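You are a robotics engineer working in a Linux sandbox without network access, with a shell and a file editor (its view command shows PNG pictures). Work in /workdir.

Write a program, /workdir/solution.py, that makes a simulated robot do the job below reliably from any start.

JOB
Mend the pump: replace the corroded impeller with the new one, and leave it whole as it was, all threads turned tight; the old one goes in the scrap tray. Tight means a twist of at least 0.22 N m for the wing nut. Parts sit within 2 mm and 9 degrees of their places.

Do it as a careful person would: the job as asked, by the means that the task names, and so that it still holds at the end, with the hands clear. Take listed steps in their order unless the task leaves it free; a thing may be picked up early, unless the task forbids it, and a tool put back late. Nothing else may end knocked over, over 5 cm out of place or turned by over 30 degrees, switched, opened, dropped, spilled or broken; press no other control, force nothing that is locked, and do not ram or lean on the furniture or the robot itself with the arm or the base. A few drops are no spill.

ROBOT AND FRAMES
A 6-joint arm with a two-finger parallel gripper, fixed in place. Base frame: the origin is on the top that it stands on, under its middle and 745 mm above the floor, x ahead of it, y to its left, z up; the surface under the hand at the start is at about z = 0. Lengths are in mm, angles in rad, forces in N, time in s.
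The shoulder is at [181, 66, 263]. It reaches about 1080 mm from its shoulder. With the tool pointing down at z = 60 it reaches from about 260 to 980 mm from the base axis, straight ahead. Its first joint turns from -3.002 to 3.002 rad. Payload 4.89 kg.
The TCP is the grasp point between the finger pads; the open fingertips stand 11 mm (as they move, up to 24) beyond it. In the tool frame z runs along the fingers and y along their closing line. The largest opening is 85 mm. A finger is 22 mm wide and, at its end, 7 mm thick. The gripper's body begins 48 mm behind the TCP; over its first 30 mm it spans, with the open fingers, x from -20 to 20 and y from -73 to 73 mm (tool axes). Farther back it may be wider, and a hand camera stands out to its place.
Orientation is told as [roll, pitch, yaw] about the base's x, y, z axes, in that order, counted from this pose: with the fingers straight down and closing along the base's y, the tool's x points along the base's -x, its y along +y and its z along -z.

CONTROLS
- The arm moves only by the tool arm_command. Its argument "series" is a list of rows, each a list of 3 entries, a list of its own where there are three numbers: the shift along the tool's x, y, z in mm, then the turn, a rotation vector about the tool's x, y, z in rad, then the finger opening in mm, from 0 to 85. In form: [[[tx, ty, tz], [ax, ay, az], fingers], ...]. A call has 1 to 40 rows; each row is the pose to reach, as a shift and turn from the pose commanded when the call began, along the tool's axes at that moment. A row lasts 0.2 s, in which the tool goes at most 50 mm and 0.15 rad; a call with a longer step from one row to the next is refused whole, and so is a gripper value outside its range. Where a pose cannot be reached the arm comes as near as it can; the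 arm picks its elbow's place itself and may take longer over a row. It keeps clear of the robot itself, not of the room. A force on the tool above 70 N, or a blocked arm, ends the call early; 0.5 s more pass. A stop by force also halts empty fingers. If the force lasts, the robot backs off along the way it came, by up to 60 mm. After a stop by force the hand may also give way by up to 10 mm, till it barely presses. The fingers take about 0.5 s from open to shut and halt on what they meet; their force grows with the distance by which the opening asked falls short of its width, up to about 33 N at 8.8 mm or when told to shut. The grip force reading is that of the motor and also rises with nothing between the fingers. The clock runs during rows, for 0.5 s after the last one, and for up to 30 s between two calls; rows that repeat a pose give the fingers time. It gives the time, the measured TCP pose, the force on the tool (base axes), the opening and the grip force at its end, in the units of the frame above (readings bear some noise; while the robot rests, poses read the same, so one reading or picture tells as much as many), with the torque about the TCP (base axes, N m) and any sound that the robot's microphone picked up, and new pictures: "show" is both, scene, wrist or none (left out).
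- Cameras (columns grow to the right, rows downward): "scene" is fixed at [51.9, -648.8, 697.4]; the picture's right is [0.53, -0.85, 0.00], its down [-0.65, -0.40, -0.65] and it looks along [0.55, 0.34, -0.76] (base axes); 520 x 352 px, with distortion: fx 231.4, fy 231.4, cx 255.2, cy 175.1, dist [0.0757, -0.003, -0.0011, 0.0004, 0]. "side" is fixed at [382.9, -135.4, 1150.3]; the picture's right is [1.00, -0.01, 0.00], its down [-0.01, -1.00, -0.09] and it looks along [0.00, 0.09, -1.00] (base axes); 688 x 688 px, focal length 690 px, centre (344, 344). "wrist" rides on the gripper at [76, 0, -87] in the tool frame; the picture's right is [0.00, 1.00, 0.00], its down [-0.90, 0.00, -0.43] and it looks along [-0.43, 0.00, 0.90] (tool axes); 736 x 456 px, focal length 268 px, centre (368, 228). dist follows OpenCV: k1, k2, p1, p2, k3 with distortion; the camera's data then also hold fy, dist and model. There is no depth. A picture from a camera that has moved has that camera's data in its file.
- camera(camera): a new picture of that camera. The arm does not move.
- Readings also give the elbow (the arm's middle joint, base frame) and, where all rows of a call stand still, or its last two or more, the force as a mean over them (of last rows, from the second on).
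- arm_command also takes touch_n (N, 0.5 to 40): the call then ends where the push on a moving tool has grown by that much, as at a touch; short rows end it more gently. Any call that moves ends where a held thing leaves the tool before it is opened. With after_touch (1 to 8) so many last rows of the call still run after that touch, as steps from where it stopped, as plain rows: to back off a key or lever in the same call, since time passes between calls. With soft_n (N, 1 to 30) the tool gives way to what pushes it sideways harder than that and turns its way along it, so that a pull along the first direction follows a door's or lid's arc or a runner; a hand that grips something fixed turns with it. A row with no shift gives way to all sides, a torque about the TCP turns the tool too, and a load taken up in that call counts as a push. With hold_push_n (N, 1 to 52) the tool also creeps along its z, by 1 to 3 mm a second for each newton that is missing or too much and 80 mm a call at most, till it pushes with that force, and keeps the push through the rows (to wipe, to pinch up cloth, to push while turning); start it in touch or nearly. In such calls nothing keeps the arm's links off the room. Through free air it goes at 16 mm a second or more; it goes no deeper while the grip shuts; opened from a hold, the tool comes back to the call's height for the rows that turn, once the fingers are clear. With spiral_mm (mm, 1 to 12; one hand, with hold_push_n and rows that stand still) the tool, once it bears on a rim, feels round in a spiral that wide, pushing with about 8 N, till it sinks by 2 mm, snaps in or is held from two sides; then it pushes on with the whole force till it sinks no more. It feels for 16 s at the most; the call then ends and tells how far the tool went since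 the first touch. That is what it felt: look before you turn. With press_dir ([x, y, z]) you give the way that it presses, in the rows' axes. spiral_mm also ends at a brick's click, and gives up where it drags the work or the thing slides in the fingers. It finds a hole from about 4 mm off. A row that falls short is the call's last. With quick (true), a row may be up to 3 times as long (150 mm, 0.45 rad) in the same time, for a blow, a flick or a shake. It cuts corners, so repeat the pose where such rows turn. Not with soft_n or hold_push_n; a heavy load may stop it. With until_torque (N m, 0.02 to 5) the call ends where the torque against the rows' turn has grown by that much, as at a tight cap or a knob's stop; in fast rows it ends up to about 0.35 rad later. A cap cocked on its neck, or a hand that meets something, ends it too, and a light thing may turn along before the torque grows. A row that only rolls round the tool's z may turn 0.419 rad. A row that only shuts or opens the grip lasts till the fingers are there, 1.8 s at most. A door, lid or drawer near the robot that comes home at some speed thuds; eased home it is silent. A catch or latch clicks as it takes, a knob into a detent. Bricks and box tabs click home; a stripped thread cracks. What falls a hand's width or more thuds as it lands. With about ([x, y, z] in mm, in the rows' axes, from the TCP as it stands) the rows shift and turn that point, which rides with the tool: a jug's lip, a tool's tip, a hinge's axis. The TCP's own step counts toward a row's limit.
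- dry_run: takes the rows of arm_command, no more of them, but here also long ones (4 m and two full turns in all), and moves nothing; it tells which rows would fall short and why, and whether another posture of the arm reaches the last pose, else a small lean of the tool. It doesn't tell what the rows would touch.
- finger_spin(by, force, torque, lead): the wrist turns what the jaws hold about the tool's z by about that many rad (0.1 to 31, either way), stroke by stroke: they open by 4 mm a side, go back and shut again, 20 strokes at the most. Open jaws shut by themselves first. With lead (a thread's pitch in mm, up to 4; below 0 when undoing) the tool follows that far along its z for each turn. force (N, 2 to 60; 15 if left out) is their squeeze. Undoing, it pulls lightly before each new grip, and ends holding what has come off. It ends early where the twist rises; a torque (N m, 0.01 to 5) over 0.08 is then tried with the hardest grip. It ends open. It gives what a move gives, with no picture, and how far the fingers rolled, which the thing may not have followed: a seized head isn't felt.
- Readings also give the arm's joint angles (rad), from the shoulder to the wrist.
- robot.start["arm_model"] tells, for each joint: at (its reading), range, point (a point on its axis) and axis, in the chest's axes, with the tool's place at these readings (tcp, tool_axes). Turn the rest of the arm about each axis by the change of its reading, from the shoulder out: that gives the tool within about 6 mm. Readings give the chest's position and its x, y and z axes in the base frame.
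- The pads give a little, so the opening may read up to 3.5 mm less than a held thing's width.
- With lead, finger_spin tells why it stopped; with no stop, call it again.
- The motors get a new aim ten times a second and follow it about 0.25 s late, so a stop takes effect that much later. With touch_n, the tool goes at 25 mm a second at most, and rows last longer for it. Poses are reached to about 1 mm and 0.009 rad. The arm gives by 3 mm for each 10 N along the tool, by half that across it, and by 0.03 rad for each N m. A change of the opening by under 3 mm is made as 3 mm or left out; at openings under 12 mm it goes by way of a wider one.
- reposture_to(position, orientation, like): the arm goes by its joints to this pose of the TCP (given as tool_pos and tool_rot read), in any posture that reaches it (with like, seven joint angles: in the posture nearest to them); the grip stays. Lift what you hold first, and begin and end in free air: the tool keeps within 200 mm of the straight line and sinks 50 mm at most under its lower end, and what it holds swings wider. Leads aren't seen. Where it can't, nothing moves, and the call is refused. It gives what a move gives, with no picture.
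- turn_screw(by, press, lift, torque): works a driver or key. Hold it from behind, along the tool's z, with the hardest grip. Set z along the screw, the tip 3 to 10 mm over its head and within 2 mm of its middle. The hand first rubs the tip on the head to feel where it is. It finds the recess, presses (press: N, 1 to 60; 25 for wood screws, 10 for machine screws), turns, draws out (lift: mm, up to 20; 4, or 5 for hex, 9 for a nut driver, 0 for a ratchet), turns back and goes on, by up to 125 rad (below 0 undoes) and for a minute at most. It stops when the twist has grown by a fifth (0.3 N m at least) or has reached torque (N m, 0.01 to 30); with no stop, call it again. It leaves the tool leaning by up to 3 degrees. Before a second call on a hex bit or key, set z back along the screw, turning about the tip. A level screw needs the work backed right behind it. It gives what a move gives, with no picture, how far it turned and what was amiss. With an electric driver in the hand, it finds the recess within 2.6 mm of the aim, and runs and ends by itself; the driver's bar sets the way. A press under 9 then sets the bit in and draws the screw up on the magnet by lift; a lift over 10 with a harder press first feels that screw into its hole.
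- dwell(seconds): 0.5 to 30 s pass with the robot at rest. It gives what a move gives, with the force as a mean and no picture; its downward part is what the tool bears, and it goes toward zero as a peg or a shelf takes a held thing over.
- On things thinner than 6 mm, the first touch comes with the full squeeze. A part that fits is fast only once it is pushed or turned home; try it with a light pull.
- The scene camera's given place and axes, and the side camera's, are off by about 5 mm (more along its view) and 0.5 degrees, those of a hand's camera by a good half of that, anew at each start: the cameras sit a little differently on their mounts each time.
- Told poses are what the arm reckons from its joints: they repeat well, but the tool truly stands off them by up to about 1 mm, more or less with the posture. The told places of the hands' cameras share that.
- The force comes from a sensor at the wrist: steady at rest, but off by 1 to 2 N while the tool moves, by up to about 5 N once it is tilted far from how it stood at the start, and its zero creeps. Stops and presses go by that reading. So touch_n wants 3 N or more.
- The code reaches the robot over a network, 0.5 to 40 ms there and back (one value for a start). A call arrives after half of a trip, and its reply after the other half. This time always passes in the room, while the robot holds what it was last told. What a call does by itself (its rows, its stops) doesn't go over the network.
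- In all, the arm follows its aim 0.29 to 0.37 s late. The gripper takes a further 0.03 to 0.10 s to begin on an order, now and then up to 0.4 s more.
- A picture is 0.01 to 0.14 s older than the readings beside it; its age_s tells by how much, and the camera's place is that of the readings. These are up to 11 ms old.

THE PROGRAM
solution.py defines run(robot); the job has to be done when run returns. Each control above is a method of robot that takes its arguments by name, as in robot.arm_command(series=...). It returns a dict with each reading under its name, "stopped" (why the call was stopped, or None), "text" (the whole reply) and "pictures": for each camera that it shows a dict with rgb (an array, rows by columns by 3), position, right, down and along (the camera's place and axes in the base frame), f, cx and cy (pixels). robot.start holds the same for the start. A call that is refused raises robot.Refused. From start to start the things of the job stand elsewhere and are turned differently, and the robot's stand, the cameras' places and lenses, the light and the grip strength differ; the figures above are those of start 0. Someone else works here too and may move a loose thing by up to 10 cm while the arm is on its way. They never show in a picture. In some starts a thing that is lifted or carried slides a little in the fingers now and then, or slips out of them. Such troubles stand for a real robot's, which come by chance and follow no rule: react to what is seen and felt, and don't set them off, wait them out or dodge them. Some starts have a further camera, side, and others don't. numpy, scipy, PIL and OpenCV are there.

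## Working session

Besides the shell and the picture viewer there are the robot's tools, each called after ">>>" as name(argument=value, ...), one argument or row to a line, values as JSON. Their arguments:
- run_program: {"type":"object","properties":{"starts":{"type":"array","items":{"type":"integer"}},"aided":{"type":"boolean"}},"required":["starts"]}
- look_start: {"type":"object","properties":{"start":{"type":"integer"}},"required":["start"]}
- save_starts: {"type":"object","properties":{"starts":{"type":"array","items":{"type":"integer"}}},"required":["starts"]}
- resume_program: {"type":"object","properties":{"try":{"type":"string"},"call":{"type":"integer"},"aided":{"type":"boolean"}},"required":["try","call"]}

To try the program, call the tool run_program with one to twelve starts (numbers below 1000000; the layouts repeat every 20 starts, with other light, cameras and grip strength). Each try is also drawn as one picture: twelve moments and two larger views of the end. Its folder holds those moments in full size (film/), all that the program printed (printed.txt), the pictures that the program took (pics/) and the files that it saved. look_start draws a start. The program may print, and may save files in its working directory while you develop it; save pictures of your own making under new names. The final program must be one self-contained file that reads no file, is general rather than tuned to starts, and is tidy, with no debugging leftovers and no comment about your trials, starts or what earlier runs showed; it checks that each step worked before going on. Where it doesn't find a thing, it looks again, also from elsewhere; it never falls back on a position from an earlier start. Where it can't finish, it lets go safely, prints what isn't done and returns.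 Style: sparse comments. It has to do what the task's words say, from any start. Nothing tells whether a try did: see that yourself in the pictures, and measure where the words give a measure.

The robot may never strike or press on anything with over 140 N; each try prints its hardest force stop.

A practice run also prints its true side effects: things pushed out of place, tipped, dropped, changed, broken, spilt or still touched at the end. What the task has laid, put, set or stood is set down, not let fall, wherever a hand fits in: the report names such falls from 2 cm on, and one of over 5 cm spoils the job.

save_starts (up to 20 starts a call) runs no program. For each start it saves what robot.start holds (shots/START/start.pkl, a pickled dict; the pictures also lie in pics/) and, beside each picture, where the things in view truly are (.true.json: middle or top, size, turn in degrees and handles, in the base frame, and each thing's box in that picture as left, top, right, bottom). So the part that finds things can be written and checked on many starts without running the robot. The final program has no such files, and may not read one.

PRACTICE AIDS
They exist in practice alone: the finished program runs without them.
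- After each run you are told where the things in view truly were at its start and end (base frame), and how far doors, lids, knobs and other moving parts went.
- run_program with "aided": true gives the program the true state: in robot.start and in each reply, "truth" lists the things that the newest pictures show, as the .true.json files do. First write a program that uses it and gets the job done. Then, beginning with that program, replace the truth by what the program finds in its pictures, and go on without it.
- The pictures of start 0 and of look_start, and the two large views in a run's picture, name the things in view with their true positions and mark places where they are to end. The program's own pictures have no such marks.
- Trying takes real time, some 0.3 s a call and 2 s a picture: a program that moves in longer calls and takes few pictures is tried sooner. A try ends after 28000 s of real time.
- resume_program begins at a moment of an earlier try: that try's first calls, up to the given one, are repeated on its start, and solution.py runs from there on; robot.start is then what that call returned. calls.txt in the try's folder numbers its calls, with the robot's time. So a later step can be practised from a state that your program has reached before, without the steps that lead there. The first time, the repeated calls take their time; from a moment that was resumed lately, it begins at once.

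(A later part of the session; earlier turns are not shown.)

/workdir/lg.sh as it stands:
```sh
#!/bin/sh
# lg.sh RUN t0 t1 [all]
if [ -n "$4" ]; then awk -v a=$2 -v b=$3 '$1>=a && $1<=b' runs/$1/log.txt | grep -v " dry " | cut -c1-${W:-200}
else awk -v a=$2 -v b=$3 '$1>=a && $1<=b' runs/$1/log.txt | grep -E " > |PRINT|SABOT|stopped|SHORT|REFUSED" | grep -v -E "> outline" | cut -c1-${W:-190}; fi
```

```bash
cd /workdir && cat dev/job.py
```

```text
class Stud:
    """A stud, and the stroke of the wrist that the arm can make over it."""

    def __init__(self, foot, arm):
        self.foot, self.lean = foot, np.zeros(3)
        self.low, self.high = arm.neutral(foot) - PI / 2, arm.neutral(foot) + PI / 2
        self.least = self.low - 1.2

    @property
    def opening(self):
        """A stroke of under half a turn leaves the wings askew to the next grip, which then turns them on."""
        return 17 + 22 * math.sin(PI - self.high + self.low)

    def pose(self, yaw, z, grip):
        return Pose(at(self.foot, z - 20), yaw, grip, self.lean).backed(20)

    def give_way(self, force):
        """A side force after a stroke shows that the wrist turned beside the stud."""
        self.foot = self.foot + 0.06 * at(force, 0).clip(-8, 8)

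    def bears(self, nut):
        return nut.place.tilt < 0.1 and apart(nut.place.pos, self.foot) < 4 and nut.place.pos[2] > NUT_SEAT - 4

    def regrip(self, pose, yaw, z):
        way = [pose.but(grip=17), self.pose(pose.yaw, z + 16, 17), self.pose(yaw, z + 16, 17),
               self.pose(yaw, z + 16, self.opening), self.pose(yaw, z, self.opening), self.pose(yaw, z, 0)]
        return [p for p in way for _ in range(2)] + way[-1:]


class Job:
    SNUG, TIGHT = 0.15, 0.4

    def __init__(self, robot):
        self.robot, self.arm = robot, Arm(robot)
        self.tint, self.mount = wood_tint(robot.start["pictures"]["wrist"]), np.zeros(6)
        self.nuts = [Nut("first wing nut"), Nut("second wing nut")]
        self.cover, self.tray = Cover("cover"), Tray("scrap tray")
        self.old, self.new = Impeller("corroded impeller", "green"), Impeller("new impeller", "brass")
        self.things = self.nuts + [self.cover, self.tray, self.old, self.new]
        self.bench = Bench(Place([0, 0, -1000], np.eye(3)), self.things, self.arm)
        self.held, self.studs, self.idle = None, [], 0.0

    # Moving and looking

    def move(self, *poses, **options):
        done = self.arm.move(*poses, **options)
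        thing = self.held
        if thing and (self.arm.width < 2 or "left the tool" in (self.arm.last["stopped"] or "")):
            self.held = None
            self.robot.dwell(seconds=2)
            thing.place = Place(thing.in_hand.carried(self.arm.now).pos, np.eye(3))
            thing.failed = [] if thing.grasp.kind == "plain" else thing.failed + [thing.grasp]
            raise Missed(f"the {thing.name} slipped out")
        return done

    def plan(self, goal, *then):
        """A clear way to the goal as (poses up and across, poses down), or None. Corners are repeated."""
        self.arm.trim()
        bench, here, load = self.bench, self.arm.cmd, self.held
        out, entry = bench.way_out(here, load), bench.way_out(goal, load)
        if any(map(bench.fouls, (goal, *then))) or any(bench.rise(bench.shape(p, load), 2, load) > 0 for p in entry):
            return None
        for i, line in enumerate(self.arm.lines([here, *out][-1], [goal, *entry][-1])):
            way = bench.lifted(line, load, i == 0 and load is not None and load.grasp.kind == "plain")
            if way and self.arm.reaches(*out[-1:], *way, *entry[-1:], goal, *then):
                return out[-1:] * 2 + way[:1] + way + way[-1:], entry[-1:] * 2 + [goal] * 2
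            if way and self.arm.hopeless:
                break
        return None

    def follow(self, way, show=None):
        """Where the end lies near clutter, the hand feels its way down."""
        across, down = way
        if self.bench.crowding(self.bench.shape(down[-1], self.held), 50):
            done = self.move(*across, step=35) and self.move(*down, step=5, touch_n=8, show=show)
        else:
            done = self.move(*across, *down, step=35, show=show)
        if not done:
            self.move(self.arm.cmd.raised(30))
            raise Missed("the way was blocked")

    def go(self, goal, show=None):
        way = self.plan(goal)
        if way is not None:
            self.follow(way, show)
        return way is not None

    def view(self):
        if "wrist" not in (self.arm.last.get("pictures") or {}):
            self.move(self.arm.cmd, show="wrist")
        hand = self.arm.now.but(grip=self.arm.width)
        return View(self.arm.last["pictures"]["wrist"], self.tint, self.mount, hand, self.arm.body(hand))

    def look(self, point, z, yaw, back=40):
        pose = Pose(at(point, z) + back * heading(yaw), yaw, 0 if self.held else 85)
        return [self.view()] if self.go(pose, "wrist") else []

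    def look_round(self, point, z):
        middle = self.arm.neutral(point)
        turns = sorted((-1.9, 0, 1.9), reverse=self.arm.cmd.yaw > middle)
        return [view for d in turns for view in self.look(point, z, middle + d)]

    def look_closely(self, point, thing, looks):
        """Views from sides that lie well apart; others for each look that has gone before."""
        views, eyes = [], []
        options = self.bench.viewpoints(point, thing)[:50]
        options = options[4 * looks:] + options[:4 * looks]
        for gap, wanted in ((95, 3), (50, 2)):
            for pose, eye in options:
                if len(views) < wanted and all(apart(eye, other) > gap for other in eyes) and self.go(pose, "wrist"):
                    views.append(self.view())
                    eyes.append(eye)
        return views

    # Finding things

    def pump_guesses(self):
        start = self.robot.start
        yield from find_pump([View(p, wood_tint(p), hand=self.arm.cmd if name == "wrist" else None)
                              for name, p in start["pictures"].items()])
        for angle in (-1.2, -0.7, -0.2):
            point = 440 * heading(angle)
            yield from find_pump(self.look(point, 450, self.arm.neutral(point)))[:1]

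    def survey(self):
        for guess in self.pump_guesses():
            views = self.look(guess, 400, self.arm.neutral(guess))
            if views:
                self.tint = wood_tint(views[0].picture, guess)
                score, top = find_ring([self.view()], at(guess, COVER_SEAT + 52), 90)
                if score > 0.35:
                    break
        else:
            raise Trouble("the pump wasn't found")
        wide, near = self.look_round(top, 400), []
        middle = self.arm.neutral(top)
        sign = 1 if self.arm.cmd.yaw > middle else -1
        for d, z, back in ((1.6, 260, 76), (0.8, 300, 6), (0, 240, 66), (-0.8, 300, 76), (-1.6, 260, 16)):
            near += self.look(top, z, middle + sign * d, back)
        if len(wide) < 2 or len(near) < 3:
            raise Missed("the pump can't be seen from enough sides")
        self.mount, top, share = calibrate(wide + near, top)
        for view in wide + near:
            view.mount = self.mount
        cover = self.cover.rough(near + wide, Place(at(top, COVER_SEAT), np.eye(3)))
        if share < 0.5 or cover is None:
            raise Missed("the cover wasn't made out")
        nuts = [nut.refit(near, Place(cover([u, 0, NUT_SEAT - COVER_SEAT]), np.eye(3)))
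                for nut, u in zip(self.nuts, (STUD, -STUD))]
        if None in nuts or abs(apart(nuts[0].pos, nuts[1].pos) - 2 * STUD) > 4:
            raise Missed("the wing nuts weren't made out")

        pump = Place(at(top, 0), rz(bearing(nuts[0].pos - nuts[1].pos)))
        self.bench = Bench(pump, self.things, self.arm)
        self.cover.seen(Place(pump([0, 0, COVER_SEAT]), pump.axes))
        self.old.seen(Place(pump([0, 0, IMPELLER_SEAT]), pump.axes))
        for nut, place in zip(self.nuts, nuts):
            nut.seen(place)
        self.studs = [Stud(place.pos, self.arm) for place in nuts]
        for thing in (self.tray, self.new):
            for point in self.bench.candidates(thing, wide):
                view = max(wide, key=lambda v: thing.signs(v, point[None])[0])
                place = thing.refit([view], Place(at(point, 0), np.eye(3))) if point[2] < 40 else None
                if place is not None:
                    thing.seen(place)
                    break
        self.bench.chart(wide)
        for stud in self.studs:
            self.find_stroke(stud)

    def sweeps(self, thing):
        """Sets of views: of where the thing was last, of the pump and the nooks at its foot, and all round it."""
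        pump = self.bench.pump
        for centre in ([] if thing.place is None else [thing.place.pos] * 2) + [pump.pos]:
            yield self.look_round(centre, 330)
        for point in pump(BOLTS) if isinstance(thing, Nut) else []:
            yield self.look_closely(point, thing, 0)
        for centre in np.vstack([circle(240, 0, 6, pump.pos), circle(420, 0, 10, pump.pos)]):
            if self.bench.lookup(self.bench.bare, centre):
                yield self.look_round(centre, 330)

    def search(self, thing):
        tried, thing.lost = [], True
        for views in filter(None, self.sweeps(thing)):
            self.bench.chart(views)
            for point in self.bench.candidates(thing, views, tried):
                looks = sum(apart(point, other) < 15 for other in tried)
                if looks < 3:
                    tried.append(point)
                    close = self.look_closely(point, thing, looks + len(thing.failed))
                    place = thing.examine(close, point, self.bench, 0.04 * looks) if len(close) > 1 else None
                    if place is not None and self.bench.plausible(thing, place):
                        return thing.seen(place)
        raise Trouble(f"the {thing.name} wasn't found")

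    def still_there(self, thing, slack, trusted=False):
        """Takes the thing's place from the newest picture; False if it has moved by more than slack,
        or if it isn't made out and its place isn't trusted."""
        before, place = thing.place, thing.refit([self.view()], thing.place)
        if place is None:
            thing.lost = not trusted
            return trusted
        thing.seen(place)
        moved = apart(place([0, 0, thing.middle]), before([0, 0, thing.middle]))
        turned = 0 if isinstance(thing, Impeller) else abs(wrap(swing(before, place), PI))
        return moved < slack and turned < slack / 20

    # Taking and setting down

    def take(self, thing):
        """Grips the thing where it lies."""
        just_found = thing.lost or thing.guessed
        if just_found:
            self.search(thing)
        for stud in self.studs:
            if isinstance(thing, Nut) and stud.bears(thing):
                return self.unscrew(thing, stud)
        for grasp in grasps(thing, self.bench):
            way = self.plan(grasp.pose.backed(65), grasp.pose)
            if way is not None:
                break
        else:
            if thing.light and thing.place.pos[2] < 60:
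                self.drag(thing)
            thing.lost = True
            raise Missed(f"the {thing.name} lay out of the fingers' reach")
        thing.failed.append(grasp)
        self.follow(way, "wrist")
        thing.failed.pop()
        there, self.idle = self.still_there(thing, 12, just_found), self.arm.force[2]
        for back, slack in ((25, 3), (0, 2)):
            if there:
                pose = grasp.pose.backed(back).raised(4 * grasp.low)
                there = self.move(pose.backed(15), pose, pose, step=5, touch_n=5, show="wrist")
                there = (grasp.kind != "plain" or self.still_there(thing, slack, just_found)) and there
        if there:
            self.close_on(thing, grasp)
        if self.held is None:
            if there or self.arm.halted:
                thing.failed.append(grasp)
                thing.lost = thing.lost or just_found or len(thing.failed) > 1
            self.arm.grip(grasp.pose.grip)
            self.move(self.arm.cmd.backed(40))
            raise Missed(f"the {thing.name} wasn't where it had been seen")

    def drag(self, thing):
        """Draws the thing out of a corner."""
        for pose, end in drags(thing, self.bench)[:60]:
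            way = self.plan(pose.backed(65), pose, end)
            if way is not None:
                self.follow(way)
                if self.move(pose.raised(6), step=5, touch_n=5) and not self.move(pose.raised(-5), step=1, touch_n=3):
                    self.move(end.raised(self.arm.now.pos[2] - pose.pos[2] - 3), step=2, touch_n=15)
                self.move(self.arm.cmd.raised(5).backed(50), step=8)
                return

    def close_on(self, thing, grasp):
        pose = grasp.pose
        if grasp.low:
            if not self.move(pose.raised(3), pose.raised(-6), step=1, touch_n=3):
                growth = (fingertip(grasp.width) - fingertip(pose.grip)) * -pose.axes[2, 2]
                pose = pose.but(pos=at(pose.pos, self.arm.now.pos[2] + growth + 0.7))
        self.arm.settle(pose)
        width = self.arm.grip(0)
        if abs(width - grasp.width) > (2.5 if grasp.kind == "plain" else 5):
            if not (thing.light and 2.5 < width < pose.grip - 3):
                return
            grasp.kind = "rough"
        self.hold(thing, grasp)

    def hold(self, thing, grasp):
        """Notes how the thing sits in the hand: the pads centre it and set it square to their closing line."""
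        place = thing.place.within(self.arm.now)
        if grasp.kind != "rough":
            axis = place.axes[:, 2]
            square_on = turn(np.cross(axis, axis * [1, 0, 1]) / np.linalg.norm(axis * [1, 0, 1]))
            centre = place([0, 0, thing.middle]) * [1, 0, 1]
            place = Place(centre - thing.middle * square_on @ axis, square_on @ place.axes)
        thing.in_hand, thing.grasp, thing.grip = place, grasp, self.arm.width
        thing.lost, self.held = True, thing

    def put_back(self, reason):
        thing = self.held
        pose, failed = thing.grasp.pose, thing.failed + [thing.grasp]
        self.move(pose.raised(8).but(grip=0), pose.raised(1).but(grip=0), step=4, touch_n=8)
        self.release()
        self.move(self.arm.cmd.backed(50), step=10)
        thing.failed = failed
        raise Missed(reason)

    def lift(self):
        thing, here = self.held, self.arm.cmd
        if thing.grasp.kind == "rough":
            free = self.move(here.raised(5), here.raised(5).backed(20), step=4, touch_n=12)
            self.move(*[self.arm.cmd] * 3)
            if not free or self.idle - self.arm.force[2] > thing.weight + 1.6:
                self.put_back(f"the fingers hold something other than the {thing.name}")
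        if thing.grasp.kind == "loose":
            self.hoist()
        else:
            above = here.raised(25 if here.pos[2] > 150 else 8).backed(20 * (thing.grasp.kind == "rough"))
            self.move(above, here.raised(8).backed(60) if np.linalg.norm(here.lean) > 0.1 else above, step=6)
        # Clutter may overhang, so the hand feels its way out from beside it before it goes higher.
        if here.pos[2] < 150 and self.bench.crowding(self.bench.shape(here, thing)):
            here = self.arm.cmd
            self.move(here.but(pos=at(self.bench.refuge(here.pos), here.pos[2])), step=5, touch_n=6)
< truncated lines 309-334 >
...os[2]
            self.move(*[p.raised(sunk) for p in steep], step=6, hold_push_n=12)
            pose, roll = steep[-1], roll[len(steep):]
        fading = np.linspace(self.arm.now.pos[2] - pose.pos[2], 0, len(roll))
        self.move(*[p.raised(dz) for p, dz in zip(roll, fading)], step=4, touch_n=20)
        if self.arm.now.pos[2] > roll[-1].pos[2] + 25:
            self.move(self.arm.cmd.but(pos=at(self.arm.cmd.pos, pose.pos[2] + 50)), step=8)
            raise Missed(f"the {thing.name} wouldn't lie down")

    def set_down(self, foot, upright=True):
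        """Sets the held thing down on foot; False if no pose there can be reached."""
        thing = self.held
        for pose, roll, end in setdowns(thing, foot, self.bench, upright)[:8]:
            clear = [pose, *roll][-1].backed(35)
            way = self.plan(pose.raised(20), pose, *roll[-1:], clear, clear.raised(90))
            if way is not None:
                break
        else:
            return False
        self.follow(way)
        self.move(pose.raised(-16), step=2, touch_n=3)
        if self.arm.now.pos[2] > pose.pos[2] + (16 if roll else 10):
            self.move(pose.raised(45))
            self.bench.bar(foot)
            raise Missed(f"something is in the way of the {thing.name}")
        if roll:
            self.roll_down(pose, roll)
        self.release()
        stood = Place(at(end([0, 0, thing.middle]), foot[2]), rz(end.yaw))
        thing.seen(stood if end.tilt < 0.6 else end, guessed=thing.grasp.kind != "plain")
        self.move(self.arm.cmd.backed(35), self.arm.cmd.backed(35), step=8)
        return True

    def park(self):
        thing = self.held
        if not any(self.set_down(spot) for spot in self.bench.spots(thing, self.arm.cmd.pos)):
            if thing.grasp.kind in ("firm", "rough") and apart(thing.grasp.pose.pos, self.arm.cmd.pos) < 70:
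                self.put_back(f"the {thing.name} can't be carried in this grip")
            raise Trouble(f"there is no room for the {thing.name}")

    def fetch(self, thing):
        """Ends with the thing lifted in the plain grasp."""
        for _ in range(5):
            if self.held:
                self.park()
            self.take(thing)
            self.lift()
            if thing.grasp.kind == "plain":
                return
        raise Missed(f"the {thing.name} couldn't be stood up")

    # The threads

    def find_stroke(self, stud):
        """Close to its own shoulder the arm may have to lean a little and make do with shorter strokes."""
        z = stud.foot[2] + Nut.hold
        ends = [stud.pose(stud.low, z, 17), stud.pose(stud.high, z, 17), stud.pose(stud.high, z + 24, 17)]
        if self.plan(stud.pose(stud.low, z + 24, 17), *ends):
            if not self.plan(ends[0].raised(24), ends[0], stud.pose(stud.least, z, 0)):
                stud.least = stud.low
            return
        middle, pump = self.arm.neutral(stud.foot), self.bench.pump.pos
        self.go(Pose(at(2 * pump - stud.foot, 280), middle, 17))
        yaws = middle + np.linspace(-self.arm.ROLL, self.arm.ROLL, 27)
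        for lean in (0, 0.03, 0.06, 0.09):
            stud.lean = lean * heading(bearing(stud.foot - self.arm.pivot) + PI / 2)
            clear = [self.arm.reaches(self.arm.cmd.but(yaw=y), stud.pose(y, z + 30, 34), stud.pose(y, z, 34))
                     for y in yaws]
            runs, count = ndimage.label(clear)
            run = max((yaws[runs == i + 1] for i in range(count)), key=len, default=yaws[:1])
            if run[-1] - run[0] > 2.2:
                stud.low, stud.high = run[0], min(run[-1], run[0] + PI)
                stud.least = stud.low
                return
        raise Trouble("the arm can't turn a wing nut there")

    def over_nut(self, nut, stud, end):
        """Hovers over a nut on its stud and takes its place from there. Gives the yaw for gripping it:
        that of its wings, or the named end of the stroke if they lie beyond it."""
        for _ in range(2):
            yaw = stud.low + (nut.place.yaw - stud.low) % PI
            yaw = yaw if yaw < stud.high else end
            if not self.go(stud.pose(yaw, nut.place.pos[2] + 62, stud.opening), "wrist"):
                raise Trouble(f"the {nut.name} is out of reach")
            if self.still_there(nut, 1.5):
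                return yaw
        raise Missed(f"the {nut.name} isn't on its stud")

    def caught(self, pose):
        """A light pull from the pose tells whether the thread holds the nut."""
        self.move(*[pose.raised(4.5)] * 3)
        return self.arm.force[2] < self.idle - 5

    def unscrew(self, nut, stud):
        yaw = self.over_nut(nut, stud, stud.low)
        stud.foot = at(nut.place.pos, NUT_SEAT)
        z, self.idle = nut.place.pos[2] + nut.hold, self.arm.force[2]
        self.arm.settle(stud.pose(yaw, z + 20, stud.opening))
        way = [stud.pose(yaw, z, 0)] * 3
        if self.move(stud.pose(yaw, z, stud.opening), step=5, touch_n=6):
            for _ in range(26):
                z += (stud.high - yaw) / (2 * PI)
                self.arm.move(*way, stud.pose(stud.high, z, 0), *[stud.pose(stud.high, z + 2.5, 0)] * 3)
                if not 2 < self.arm.width < 8:
                    break
                stud.give_way(self.arm.force)
                if self.arm.force[2] > self.idle - 2.5 and not self.caught(stud.pose(stud.high, z, 0)):
                    nut.place = Place(self.arm.now.backed(-nut.hold).pos, rz(self.arm.now.yaw))
                    return self.hold(nut, Grasp(nut, self.arm.cmd))
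                way, yaw = stud.regrip(self.arm.cmd, stud.low, z), stud.high - PI
        self.arm.grip(20)
        self.move(self.arm.cmd.raised(30))
        nut.lost = True
        raise Missed(f"the {nut.name} didn't come off")

    def start_thread(self, nut, stud):
        self.fetch(nut)
        offset = nut.in_hand.pos * [1, 0, 0]

        def holding(yaw, z):
            pose = stud.pose(yaw, z, 0)
            return pose.but(pos=pose.pos - pose.axes @ offset)

        tip = stud.foot[2] + 11 + nut.hold
        if not self.go(holding(stud.high, tip + 12)):
            raise Trouble("the stud is out of reach")
        for spiral in (4, 6):
            self.arm.settle(holding(stud.high, tip + 7))
            self.idle = self.arm.force[2]
            self.move(self.arm.cmd, self.arm.cmd, hold_push_n=8, spiral_mm=spiral)
            now = self.arm.now
            if "two sides" in (self.arm.last["stopped"] or "") and tip - 8 < now.pos[2] < tip + 3:
                offset = offset if apart(now.pos, holding(stud.high, tip).pos) < 1 else (
                    (stud.pose(stud.high, now.pos[2], 0).pos - now.pos) @ now.axes * [1, 1, 0])
                z = now.pos[2] - 0.7
                self.move(holding(stud.high, z), holding(stud.low, z - 0.5))
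                if self.caught(holding(stud.low, z)):
                    self.held = None
                    nut.seen(Place(stud.foot + 5.2 * UP, rz(stud.low)))
                    return
            self.move(self.arm.cmd.but(pos=at(self.arm.cmd.pos, tip + 12)), step=6)
        raise Missed(f"the {nut.name} didn't catch its thread")

    def turn_home(self, nut, stud, yaw, twist):
        """Strokes from a first grip at yaw: fast till the nut is snug, then by small steps till it takes the twist."""
        z, seat = nut.place.pos[2] + nut.hold, stud.foot[2] + nut.hold
        snug, readings = z < seat + 1, []
        for _ in range(22):
            self.arm.move(*stud.regrip(self.arm.cmd, yaw, z))
            if self.arm.width < 2:
                break
            z = max(z - 0.5, seat)
            snug = snug or self.arm.last["torque"][2] > self.SNUG or not self.arm.move(
                self.arm.cmd, stud.pose(stud.low, z, 0), until_torque=self.SNUG)
            while snug and self.arm.cmd.yaw > stud.least + 0.01:
                step = 0.04 if max(readings, default=0) > 0.3 else 0.07
                pose = stud.pose(max(stud.least, self.arm.cmd.yaw - step), z, 0)
                self.arm.move(pose, pose)
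                readings.append(self.arm.last["torque"][2])
                if len(readings) > 1 and np.mean(readings[-3:]) > twist:
                    return True
            yaw = min(stud.high, self.arm.cmd.yaw + PI)
        return False

    def turn_and_check(self, nut, stud, yaw, twist):
        home = self.turn_home(nut, stud, yaw, twist)
        self.arm.grip(20)
        self.arm.trim()
        self.move(*[stud.pose(self.arm.cmd.yaw, stud.foot[2] + nut.hold + 26, 20)] * 2, show="wrist")
        place = nut.refit([self.view()], Place(stud.foot, rz(self.arm.cmd.yaw)))
        if not home or place is None or apart(place.pos, stud.foot) > 2.5:
            nut.lost = True
            raise Missed(f"the {nut.name} isn't firmly down on the cover")
        nut.seen(place)

    def screw_on(self, nut, twist):
        stud = self.studs[self.nuts.index(nut)]
        self.start_thread(nut, stud)
        self.turn_and_check(nut, stud, stud.high, twist)

    def tighten(self, nut):
        stud = self.studs[self.nuts.index(nut)]
        self.turn_and_check(nut, stud, self.over_nut(nut, stud, stud.high), self.TIGHT)

    # The parts

    def take_off(self, thing):
        if self.held is None:
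            self.take(thing)
            if thing is self.cover and thing.twist is None and thing.place.pos[2] > 100 and thing.grasp.kind == "plain":
                thing.twist = PI * round(wrap(self.arm.cmd.yaw - thing.place.yaw) / PI)
            self.lift()
        self.park()

    def scrap(self):
        old, tray = self.old, self.tray
        if self.held is None:
            if tray.lost:
                self.search(tray)
            self.take(old)
            self.lift()
        for _ in range(4):
            yaw = self.arm.neutral(tray.place.pos)
            if self.look(tray.place.pos, 130, yaw, 60) and self.still_there(tray, 6) or tray.lost:
                break
        if tray.lost:
            self.park()
            raise Missed("the scrap tray has gone")
        if not self.set_down(tray.place([0, 0, 4]), upright=False):
            raise Trouble("the scrap tray is out of reach")
        self.move(*[self.arm.cmd.raised(40)] * 2, show="wrist")
        for thing, slack in ((tray, 100), (old, 30)):
            if thing.guessed or not self.still_there(thing, slack):
                self.search(thing)
        if (np.abs(tray.place.local(old.centre)) > [26, 36, 30]).any():
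            raise Missed("the corroded impeller isn't in the tray")

    def gauge(self, thing):
        """Takes the held thing's place in the hand from the newest picture."""
        now, guess = self.arm.now, thing.in_hand

        def project(x, view, points):
            return view.project(guess.nudged(x).carried(now)(points))
        change, share = fit_outline([self.view()], thing.edges, project, thing.play, (10, 5, 3, 2))
        if share < thing.least:
            raise Missed(f"the {thing.name} has shifted in the fingers")
        thing.in_hand = guess.nudged(change)

    def fit(self, thing, z, symmetry, push):
        """Puts the thing on its seat at height z on the pump."""
        self.fetch(thing)
        seat = Place(self.bench.pump([0, 0, z]), self.bench.pump.axes)

        def seated(yaw):
            yaw += wrap(seat.yaw - thing.in_hand.carried(Pose(seat.pos, yaw, 0)).yaw, symmetry)
            return Pose(seat.pos - attitude(yaw, np.zeros(3)) @ thing.in_hand.pos, yaw, 0)

        middle = self.arm.neutral(seat.pos)
        for yaw in sorted(self.arm.yaws(seat.pos, seated(middle).yaw, symmetry), key=lambda y: abs(y - middle)):
            way = self.plan(seated(yaw).raised(32), seated(yaw))
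            if way is not None:
                break
        else:
            raise Trouble(f"the {thing.name} can't be brought to its seat")
        self.follow(way, "wrist")
        for _ in range(3):
            self.gauge(thing)
            pose = seated(yaw)
            self.arm.settle(pose.raised(28))
            self.move(pose.raised(-6), step=2, touch_n=push)
            if 12 < self.arm.now.pos[2] - pose.pos[2] < 26:
                self.move(self.arm.cmd, self.arm.cmd, hold_push_n=10, spiral_mm=3)
            if 1.5 < self.arm.now.pos[2] - pose.pos[2] < 12:
                self.move(self.arm.cmd.but(pos=at(self.arm.cmd.pos, pose.pos[2] - 6)), step=1, touch_n=15)
            if self.arm.now.pos[2] - pose.pos[2] < 4:
                break
            self.move(pose.but(pos=at(self.arm.now.pos, pose.pos[2] + 32)), *[pose.raised(32)] * 2, step=6,
                      show="wrist")
        else:
            raise Missed(f"the {thing.name} didn't go home")
        self.release()
        thing.seen(seat)
        self.move(*[self.arm.cmd.raised(36)] * 2, step=10, show="wrist")
        if not self.still_there(thing, 2):
            thing.lost = True
            raise Missed(f"the {thing.name} doesn't sit right")

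    # The whole

    def persist(self, step, *args):
        for _ in range(10):
            try:
                return step(*args)
            except Missed as miss:
                print("Trying again:", miss)
                reason = miss
        raise Trouble(reason)

    def steps(self):
        """Each step as (its name, its method, the arguments). One nut alone would tip the cover if it were tight."""
        first, second = self.nuts
        return [("finding the pump", self.survey),
                *[(f"taking off the {part.name}", self.take_off, part) for part in (first, second, self.cover)],
                ("scrapping the corroded impeller", self.scrap),
                ("fitting the new impeller", self.fit, self.new, IMPELLER_SEAT, PI / 2, 4),
                ("fitting the cover", self.fit, self.cover, COVER_SEAT, 2 * PI, 6),
                (f"screwing on the {second.name}", self.screw_on, second, self.SNUG),
                (f"screwing on the {first.name}", self.screw_on, first, self.TIGHT),
                (f"tightening the {second.name}", self.tighten, second)]

    def withdraw(self):
        try:
            if self.held:
                self.park()
        except Exception:
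            if self.held:
                self.arm.move(self.arm.cmd.but(pos=at(self.arm.cmd.pos, 20)), step=3, touch_n=3)
        self.held = None
        self.arm.grip(min(85, self.arm.width + 18))
        self.arm.move(self.arm.cmd.backed(30), step=5, touch_n=10)
        here = self.arm.cmd
        across, down = self.plan(here.but(pos=at(here.pos, 330), lean=(0, 0, 0))) or ([], [here.raised(60)])
        self.arm.move(*across, *down, touch_n=15)


def run(robot):
    job = Job(robot)
    steps = job.steps()
    for i, (_, *step) in enumerate(steps):
        try:
            job.persist(*step)
        except Exception as trouble:
            print(f"Stopped: {trouble}. Not done: {', '.join(name for name, *_ in steps[i:])}.")
            break
    else:
        print("The pump is mended.")
    job.withdraw()
```

```bash
cd /workdir && W=200 ./lg.sh 047_start110 985 1030 all | head -70; cat dev/leaf.py; cat dev/debug.py
```

```text
 986.4 #328 _look_closely/look_closely 2 {'touch_n': 8} [458.1, -190.7, 167.1] [-0.0, 0.0, 0.0] w 85.1 F [-0.3, 0.5, 0.13] Tz 0.01    d085_look_closely
 987.4 #328   > outline [0.785, 0.157, -0.451, -0.006, 0.015, -0.0] share 0.90
 987.4 #328   > outline [0.64, 0.245, 0.351, 0.008, -0.014, 0.005] share 0.86
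 987.4 #328   > examine cover [435.5, -32.2, -0.1] y-169.5 t0 TRUE [434.6, -32.8, 26.0] y-170.0 t0 0.9s
 987.4 #330 fetch/take 28  [421.8, -85.9, 98.3] [-0.01, -0.78, 1.31] w 60.5 F [-1.9, -1.0, -2.6] Tz -0.2    
 996.3 #331 fetch/take 2 {'touch_n': 8} [421.9, -85.9, 98.4] [-0.0, -0.78, 1.31] w 60.5 F [-2.0, -1.05, -2.63] Tz -0.2    d086_take
 997.3 #331   > outline [0.212, 0.035, 0.002, 0.0, -0.0, -0.022] share 0.86
 997.3 #331   > refit cover [435.8, -32.1, -0.1] y-169.6 t0 TRUE [434.6, -32.8, 26.0] y-170.0 t0 0.1s
 997.3 #332 fetch/take 11 {'touch_n': 5} [429.3, -58.1, 70.6] [-0.0, -0.78, 1.31] w 60.5 F [-1.9, -1.2, -2.7] Tz -0.17    d087_take
1000.3 #333 fetch/take 7 {'touch_n': 5} [433.5, -41.6, 52.8] [-0.0, -0.78, 1.31] w 60.5 F [-2.1, -1.4, -2.3] Tz -0.18    d088_take
1002.4 #333   > grasp cover FIRM  w 40 yaw 1.31 lean [ 0.76 -0.2   0.  ]
1002.4 #334 take/close_on 2  [433.4, -41.7, 52.8] [-0.0, -0.78, 1.31] w 60.5 F [-2.4, -1.2, -2.0] Tz -0.22    
1003.4 #335 take/close_on 3  [433.3, -41.1, 52.7] [0.0, -0.78, 1.3] w 40.0 F [-2.84, -2.12, -1.46] Tz -0.17    
1005.0 #335   > hold cover in hand [30.6 -0.  44. ] 0.0s
1005.0 #336 fetch/lift 12  [422.7, -81.8, 102.7] [0.0, -0.78, 1.3] w 40.0 F [-2.0, -1.1, -7.8] Tz -0.2    
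1008.0 #337 fetch/lift 13 {'touch_n': 6} [396.1, -138.0, 102.7] [0.0, -0.78, 1.3] w 40.0 F [-2.0, -0.6, -7.5] Tz -0.21    
1011.3 #337   > spots cover [[604.0, -162.0, 0.0], [744.0, -366.0, 0.0], [592.0, -206.0, 0.0]] 0.2s
1011.3 #339 park/set_down 37  [387.1, -172.1, 155.0] [0.0, -0.87, 1.33] w 39.6 F [2.2, 1.4, -6.6] Tz 0.18 stopped in row 4: the force on the tool passed its limit at 78 N (the    
1013.6 #340 park/set_down 1  [386.4, -171.1, 185.0] [0.0, -0.86, 1.33] w 39.6 F [-2.3, -1.0, -8.2] Tz -0.28    
1014.4 #340 PRINT Trying again: the way was blocked
1014.4 #340   > spots cover [[744.0, -366.0, 0.0], [604.0, -162.0, 0.0], [592.0, -206.0, 0.0]] 0.1s
1014.4 #342 park/set_down 40  [735.7, -360.8, 125.8] [0.0, -0.78, -0.67] w 39.6 F [1.1, -3.2, -7.7] Tz 0.2    
1024.3 #343 park/set_down 4  [735.6, -361.1, 71.8] [0.0, -0.78, -0.67] w 39.6 F [1.5, -3.5, -7.4] Tz 0.2    
1025.9 #344 park/set_down 18 {'touch_n': 3} [736.3, -361.4, 55.4] [0.0, -0.78, -0.67] w 39.6 F [1.4, -3.9, -7.8] Tz 0.23 stopped in row 10: the force on the tool changed by as much as was ask   
1028.5 #345 set_down/release 3  [736.4, -361.1, 56.5] [0.0, -0.78, -0.67] w 58.3 F [1.46, -3.43, -3.61] Tz 0.18    
1029.9 #346 park/set_down 6  [716.4, -346.0, 81.1] [0.0, -0.78, -0.67] w 58.3 F [1.7, -3.5, -3.4] Tz 0.17    


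# ---- dev harness: leaves things against the leaflet (not part of the final program)
import random
_rng=random.Random()
def _leaf(robot):
    s=Job(robot); s.persist(s.survey); b=s.bench
    kind=_rng.choice(['cover','cover','cover','new','nut']); L('PRINT kind',kind)
    if kind=='cover':
        for n in s.nuts: s.persist(s.take_off,n)
        t=s.cover
    else: t=s.nuts[0] if kind=='nut' else s.new
    if kind!='new': s.persist(s.take_off,t)
    s.persist(s.fetch,t); n=0
    lab,_=ndimage.label(b.bulk); big=lab==np.bincount(lab[lab>0]).argmax()
    dist=ndimage.distance_transform_edt(~big)*4; inner=b.points[big]
    ok=b.points[(abs(dist-130)<4)&b.bare&(b.top(b.points,95)==0)&(np.linalg.norm(b.points,axis=-1)>420)&(np.linalg.norm(b.points-b.pump.pos,axis=-1)<420)]
    for _ in range(40):
        if s.arm.last['time_s']>(900 if kind=='cover' else 650): break
        p=ok[_rng.randrange(len(ok))]; q=inner[cdist([p],inner).argmin()]; d=(q-p)/np.linalg.norm(q-p)
        d=rz(_rng.uniform(-.1,.5))@d
        ys=s.arm.yaws(p,bearing(-d)+PI+_rng.uniform(-1,1),2*PI)
        if not ys: continue
        pose=Pose(at(p,t.hold+6),ys[0],0)
        try:
            if not s.go(pose): continue
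            s.move(pose.but(pos=pose.pos+170*d),step=5,touch_n=4)
            s.move(s.arm.cmd.but(pos=s.arm.cmd.pos-1*d-3*UP),step=2)
            L('SABOTAGE',t.name,'at',s.arm.cmd.pos.round(),0,0)
            s.arm.grip(t.grip+8); s.arm.move(s.arm.cmd.raised(30),step=5,touch_n=6)
            s.arm.move(s.arm.cmd.but(pos=at(p,s.arm.cmd.pos[2]+30)),step=5,touch_n=8); s.arm.grip(0)
            s.move(s.arm.cmd)
        except Missed as m: pass
        t0=s.arm.last['time_s']; n+=1
        try: s.persist(s.fetch,t)
        except (Trouble,Missed) as e: L('PRINT FAIL',n,e); print('FAIL',kind,n,e); break
        L('PRINT RECOVERED',n,'in %.0f'%(s.arm.last['time_s']-t0))
    print('END',kind,n)
    s.withdraw()
_run=_leaf


# ---- dev logging (not part of the final program)
import json, sys, time, traceback, pickle
from PIL import Image
_log=open('log.txt','w'); _k=[0]; _J=[None]; _n=[0]
def L(*a): print('%6.1f #%d'%(_J[0].arm.last['time_s'] if _J[0] else 0,_n[0]),*a,file=_log,flush=True)
def _who(skip=('move','grip','settle','follow','go','view','persist','<lambda>','call','<listcomp>','<genexpr>','w','_who','_follow','_persist','_close_on','look','reaches','plan')):
    return '/'.join([f.name for f in traceback.extract_stack() if f.name not in skip][-2:])
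def P(p): return None if p is None else '%s y%.1f t%.0f'%(np.round(p.pos,1).tolist(),math.degrees(p.yaw),math.degrees(p.tilt))
class Spy:
    def __init__(s,r): s.r=r; s.start=r.start; s.Refused=r.Refused
    def __getattr__(s,name):
        def call(**k):
            _n[0]+=1
            try: rep=getattr(s.r,name)(**k)
            except s.r.Refused as e: L('REFUSED',name,str(e)[:200]); raise
            if name=='dry_run':
                if 'would fall short' in rep: L('   dry',_who(),rep['would fall short'][:90])
                return rep
            tag=''
            if 'wrist' in (rep.get('pictures') or {}):
                p=rep['pictures']['wrist']; tag='d%03d_%s'%(_k[0],_who().split('/')[-1]); _k[0]+=1
                Image.fromarray(p['rgb']).save(tag+'.png',compress_level=1)
                d={a:(v.tolist() if hasattr(v,'tolist') else v) for a,v in p.items() if a!='rgb'}
                d.update(tool_pos=rep['tool_pos'],tool_rot=rep['tool_rot'],width=rep['width'],truth=json.dumps(rep.get('truth',[])))
                json.dump(d,open(tag+'.json','w'))
            L(_who(),len(k.get('series',[])),{a:v for a,v in k.items() if a not in('series','show')} or '',rep['tool_pos'],np.round(rep['tool_rot'],2).tolist(),'w',rep['width'],'F',rep.get('mean force',rep['ft_force']),'Tz',rep['torque'][2],(rep['stopped'] or '')[:70],rep.get('heard',''),'SHORT' if any(a.startswith('out of reach') for a in rep) else '',tag)
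            return rep
        return call
def _truth(thing,place):
    nm={'cover':'pump cover','scrap tray':'scrap tray inside'}.get(thing.name,'wing nut' if 'nut' in thing.name else thing.name)
    T=[o for o in _J[0].arm.last.get('truth',[]) if o['name']==nm]
    if not T or place is None: return ''
    o=min(T,key=lambda o:apart(o.get('centre',o.get('top')),place.pos)); q=np.array(o.get('centre',o.get('top')),float)
    if nm=='pump cover' and o['tilt']<20: q=q+rz(math.radians(o['yaw']))@[0,15,0]
    return 'TRUE %s y%s t%s'%(q.round(1).tolist(),o['yaw'],o.get('tilt'))
def _wrap(cls,name,fmt):
    f=getattr(cls,name)
    def w(*a,**k):
        t=time.process_time(); r=f(*a,**k); L('  >',name,fmt(a,r),'%.1fs'%(time.process_time()-t)); return r
    setattr(cls,name,w)
_fo=fit_outline
def fit_outline(*a,**k):
    r=_fo(*a,**k); L('  > outline',np.round(r[0],3).tolist(),'share %.2f'%r[1]); return r
_wrap(Part,'match',lambda a,r:'%s %.2f'%(P(r[0]),r[1]))
for _c,_m in ((Part,'examine'),(Cover,'examine'),(Nut,'refit'),(Round,'refit'),(Tray,'refit')):
    _wrap(_c,_m,lambda a,r:'%s %s %s'%(a[0].name,P(r),_truth(a[0],r or (a[2] if isinstance(a[2],Place) else Place(a[2],np.eye(3))))))
_wrap(Bench,'candidates',lambda a,r:'%s %s'%(a[1].name,np.round(r).tolist()))
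_wrap(Bench,'spots',lambda a,r:'%s %s'%(a[1].name,np.round(r)[:3].tolist()))
_wrap(Job,'hold',lambda a,r:'%s in hand %s'%(a[1].name,a[1].in_hand.pos.round(1)))
_wrap(Job,'gauge',lambda a,r:'%s in hand %s'%(a[1].name,a[1].in_hand.pos.round(1)))
_wrap(Job,'find_stroke',lambda a,r:'%.2f %.2f %.2f lean %s'%(a[1].least,a[1].low,a[1].high,a[1].lean.round(3)))
_co=Job.close_on
def _close_on(s,thing,g):
    L('  > grasp',thing.name,g.kind.upper(),'low' if g.low else '','w',g.width,'yaw %.2f lean %s'%(g.pose.yaw,g.pose.lean.round(2))); return _co(s,thing,g)
Job.close_on=_close_on
_lc=Job.look_closely; _ex=[0]
def _look_closely(s,point,thing,n):
    vs=_lc(s,point,thing,n)
    if len(vs)>1:
        b=s.bench; _ex[0]+=1
        pickle.dump(dict(name=thing.name,point=point,tags=['d%03d'%i for i in range(_k[0]-len(vs),_k[0])],t=s.arm.last['time_s'],
            things=[(t.name,None if t.lost else (t.place.pos,t.place.axes)) for t in s.things]),open('ex%03d.pkl'%_ex[0],'wb'))
    return vs
Job.look_closely=_look_closely
_sv=Job.survey
def _survey(s):
    _sv(s); pickle.dump(dict(tint=s.tint,mount=s.mount,c=s.bench.pump.pos,yaw=s.bench.pump.yaw),open('cal.pkl','wb'))
    b=s.bench; Image.fromarray((np.dstack([b.clutter,b.bare&(b.top(b.points)==0),b.table])*200).astype(np.uint8)).save('chart.png')
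    L('  > pump',P(b.pump),_truth(s.cover,s.cover.place))
Job.survey=_survey
_in=Job.__init__
def _init(s,r): _in(s,r); _J[0]=s
Job.__init__=_init
_print=print
def print(*a,**k):
    if 'file' in k: return _print(*a,**k)
    _print('%.0f'%_J[0].arm.last['time_s'],*a); L('PRINT',*a)
    e=sys.exc_info()[1]
    if e is not None and not isinstance(e,(Missed,Trouble)): L(traceback.format_exc()); _print(traceback.format_exc()[-700:])
_run=run
def run(robot):
    try: _run(Spy(robot))
    except Exception: L(traceback.format_exc()); _print(traceback.format_exc()[-700:])
```

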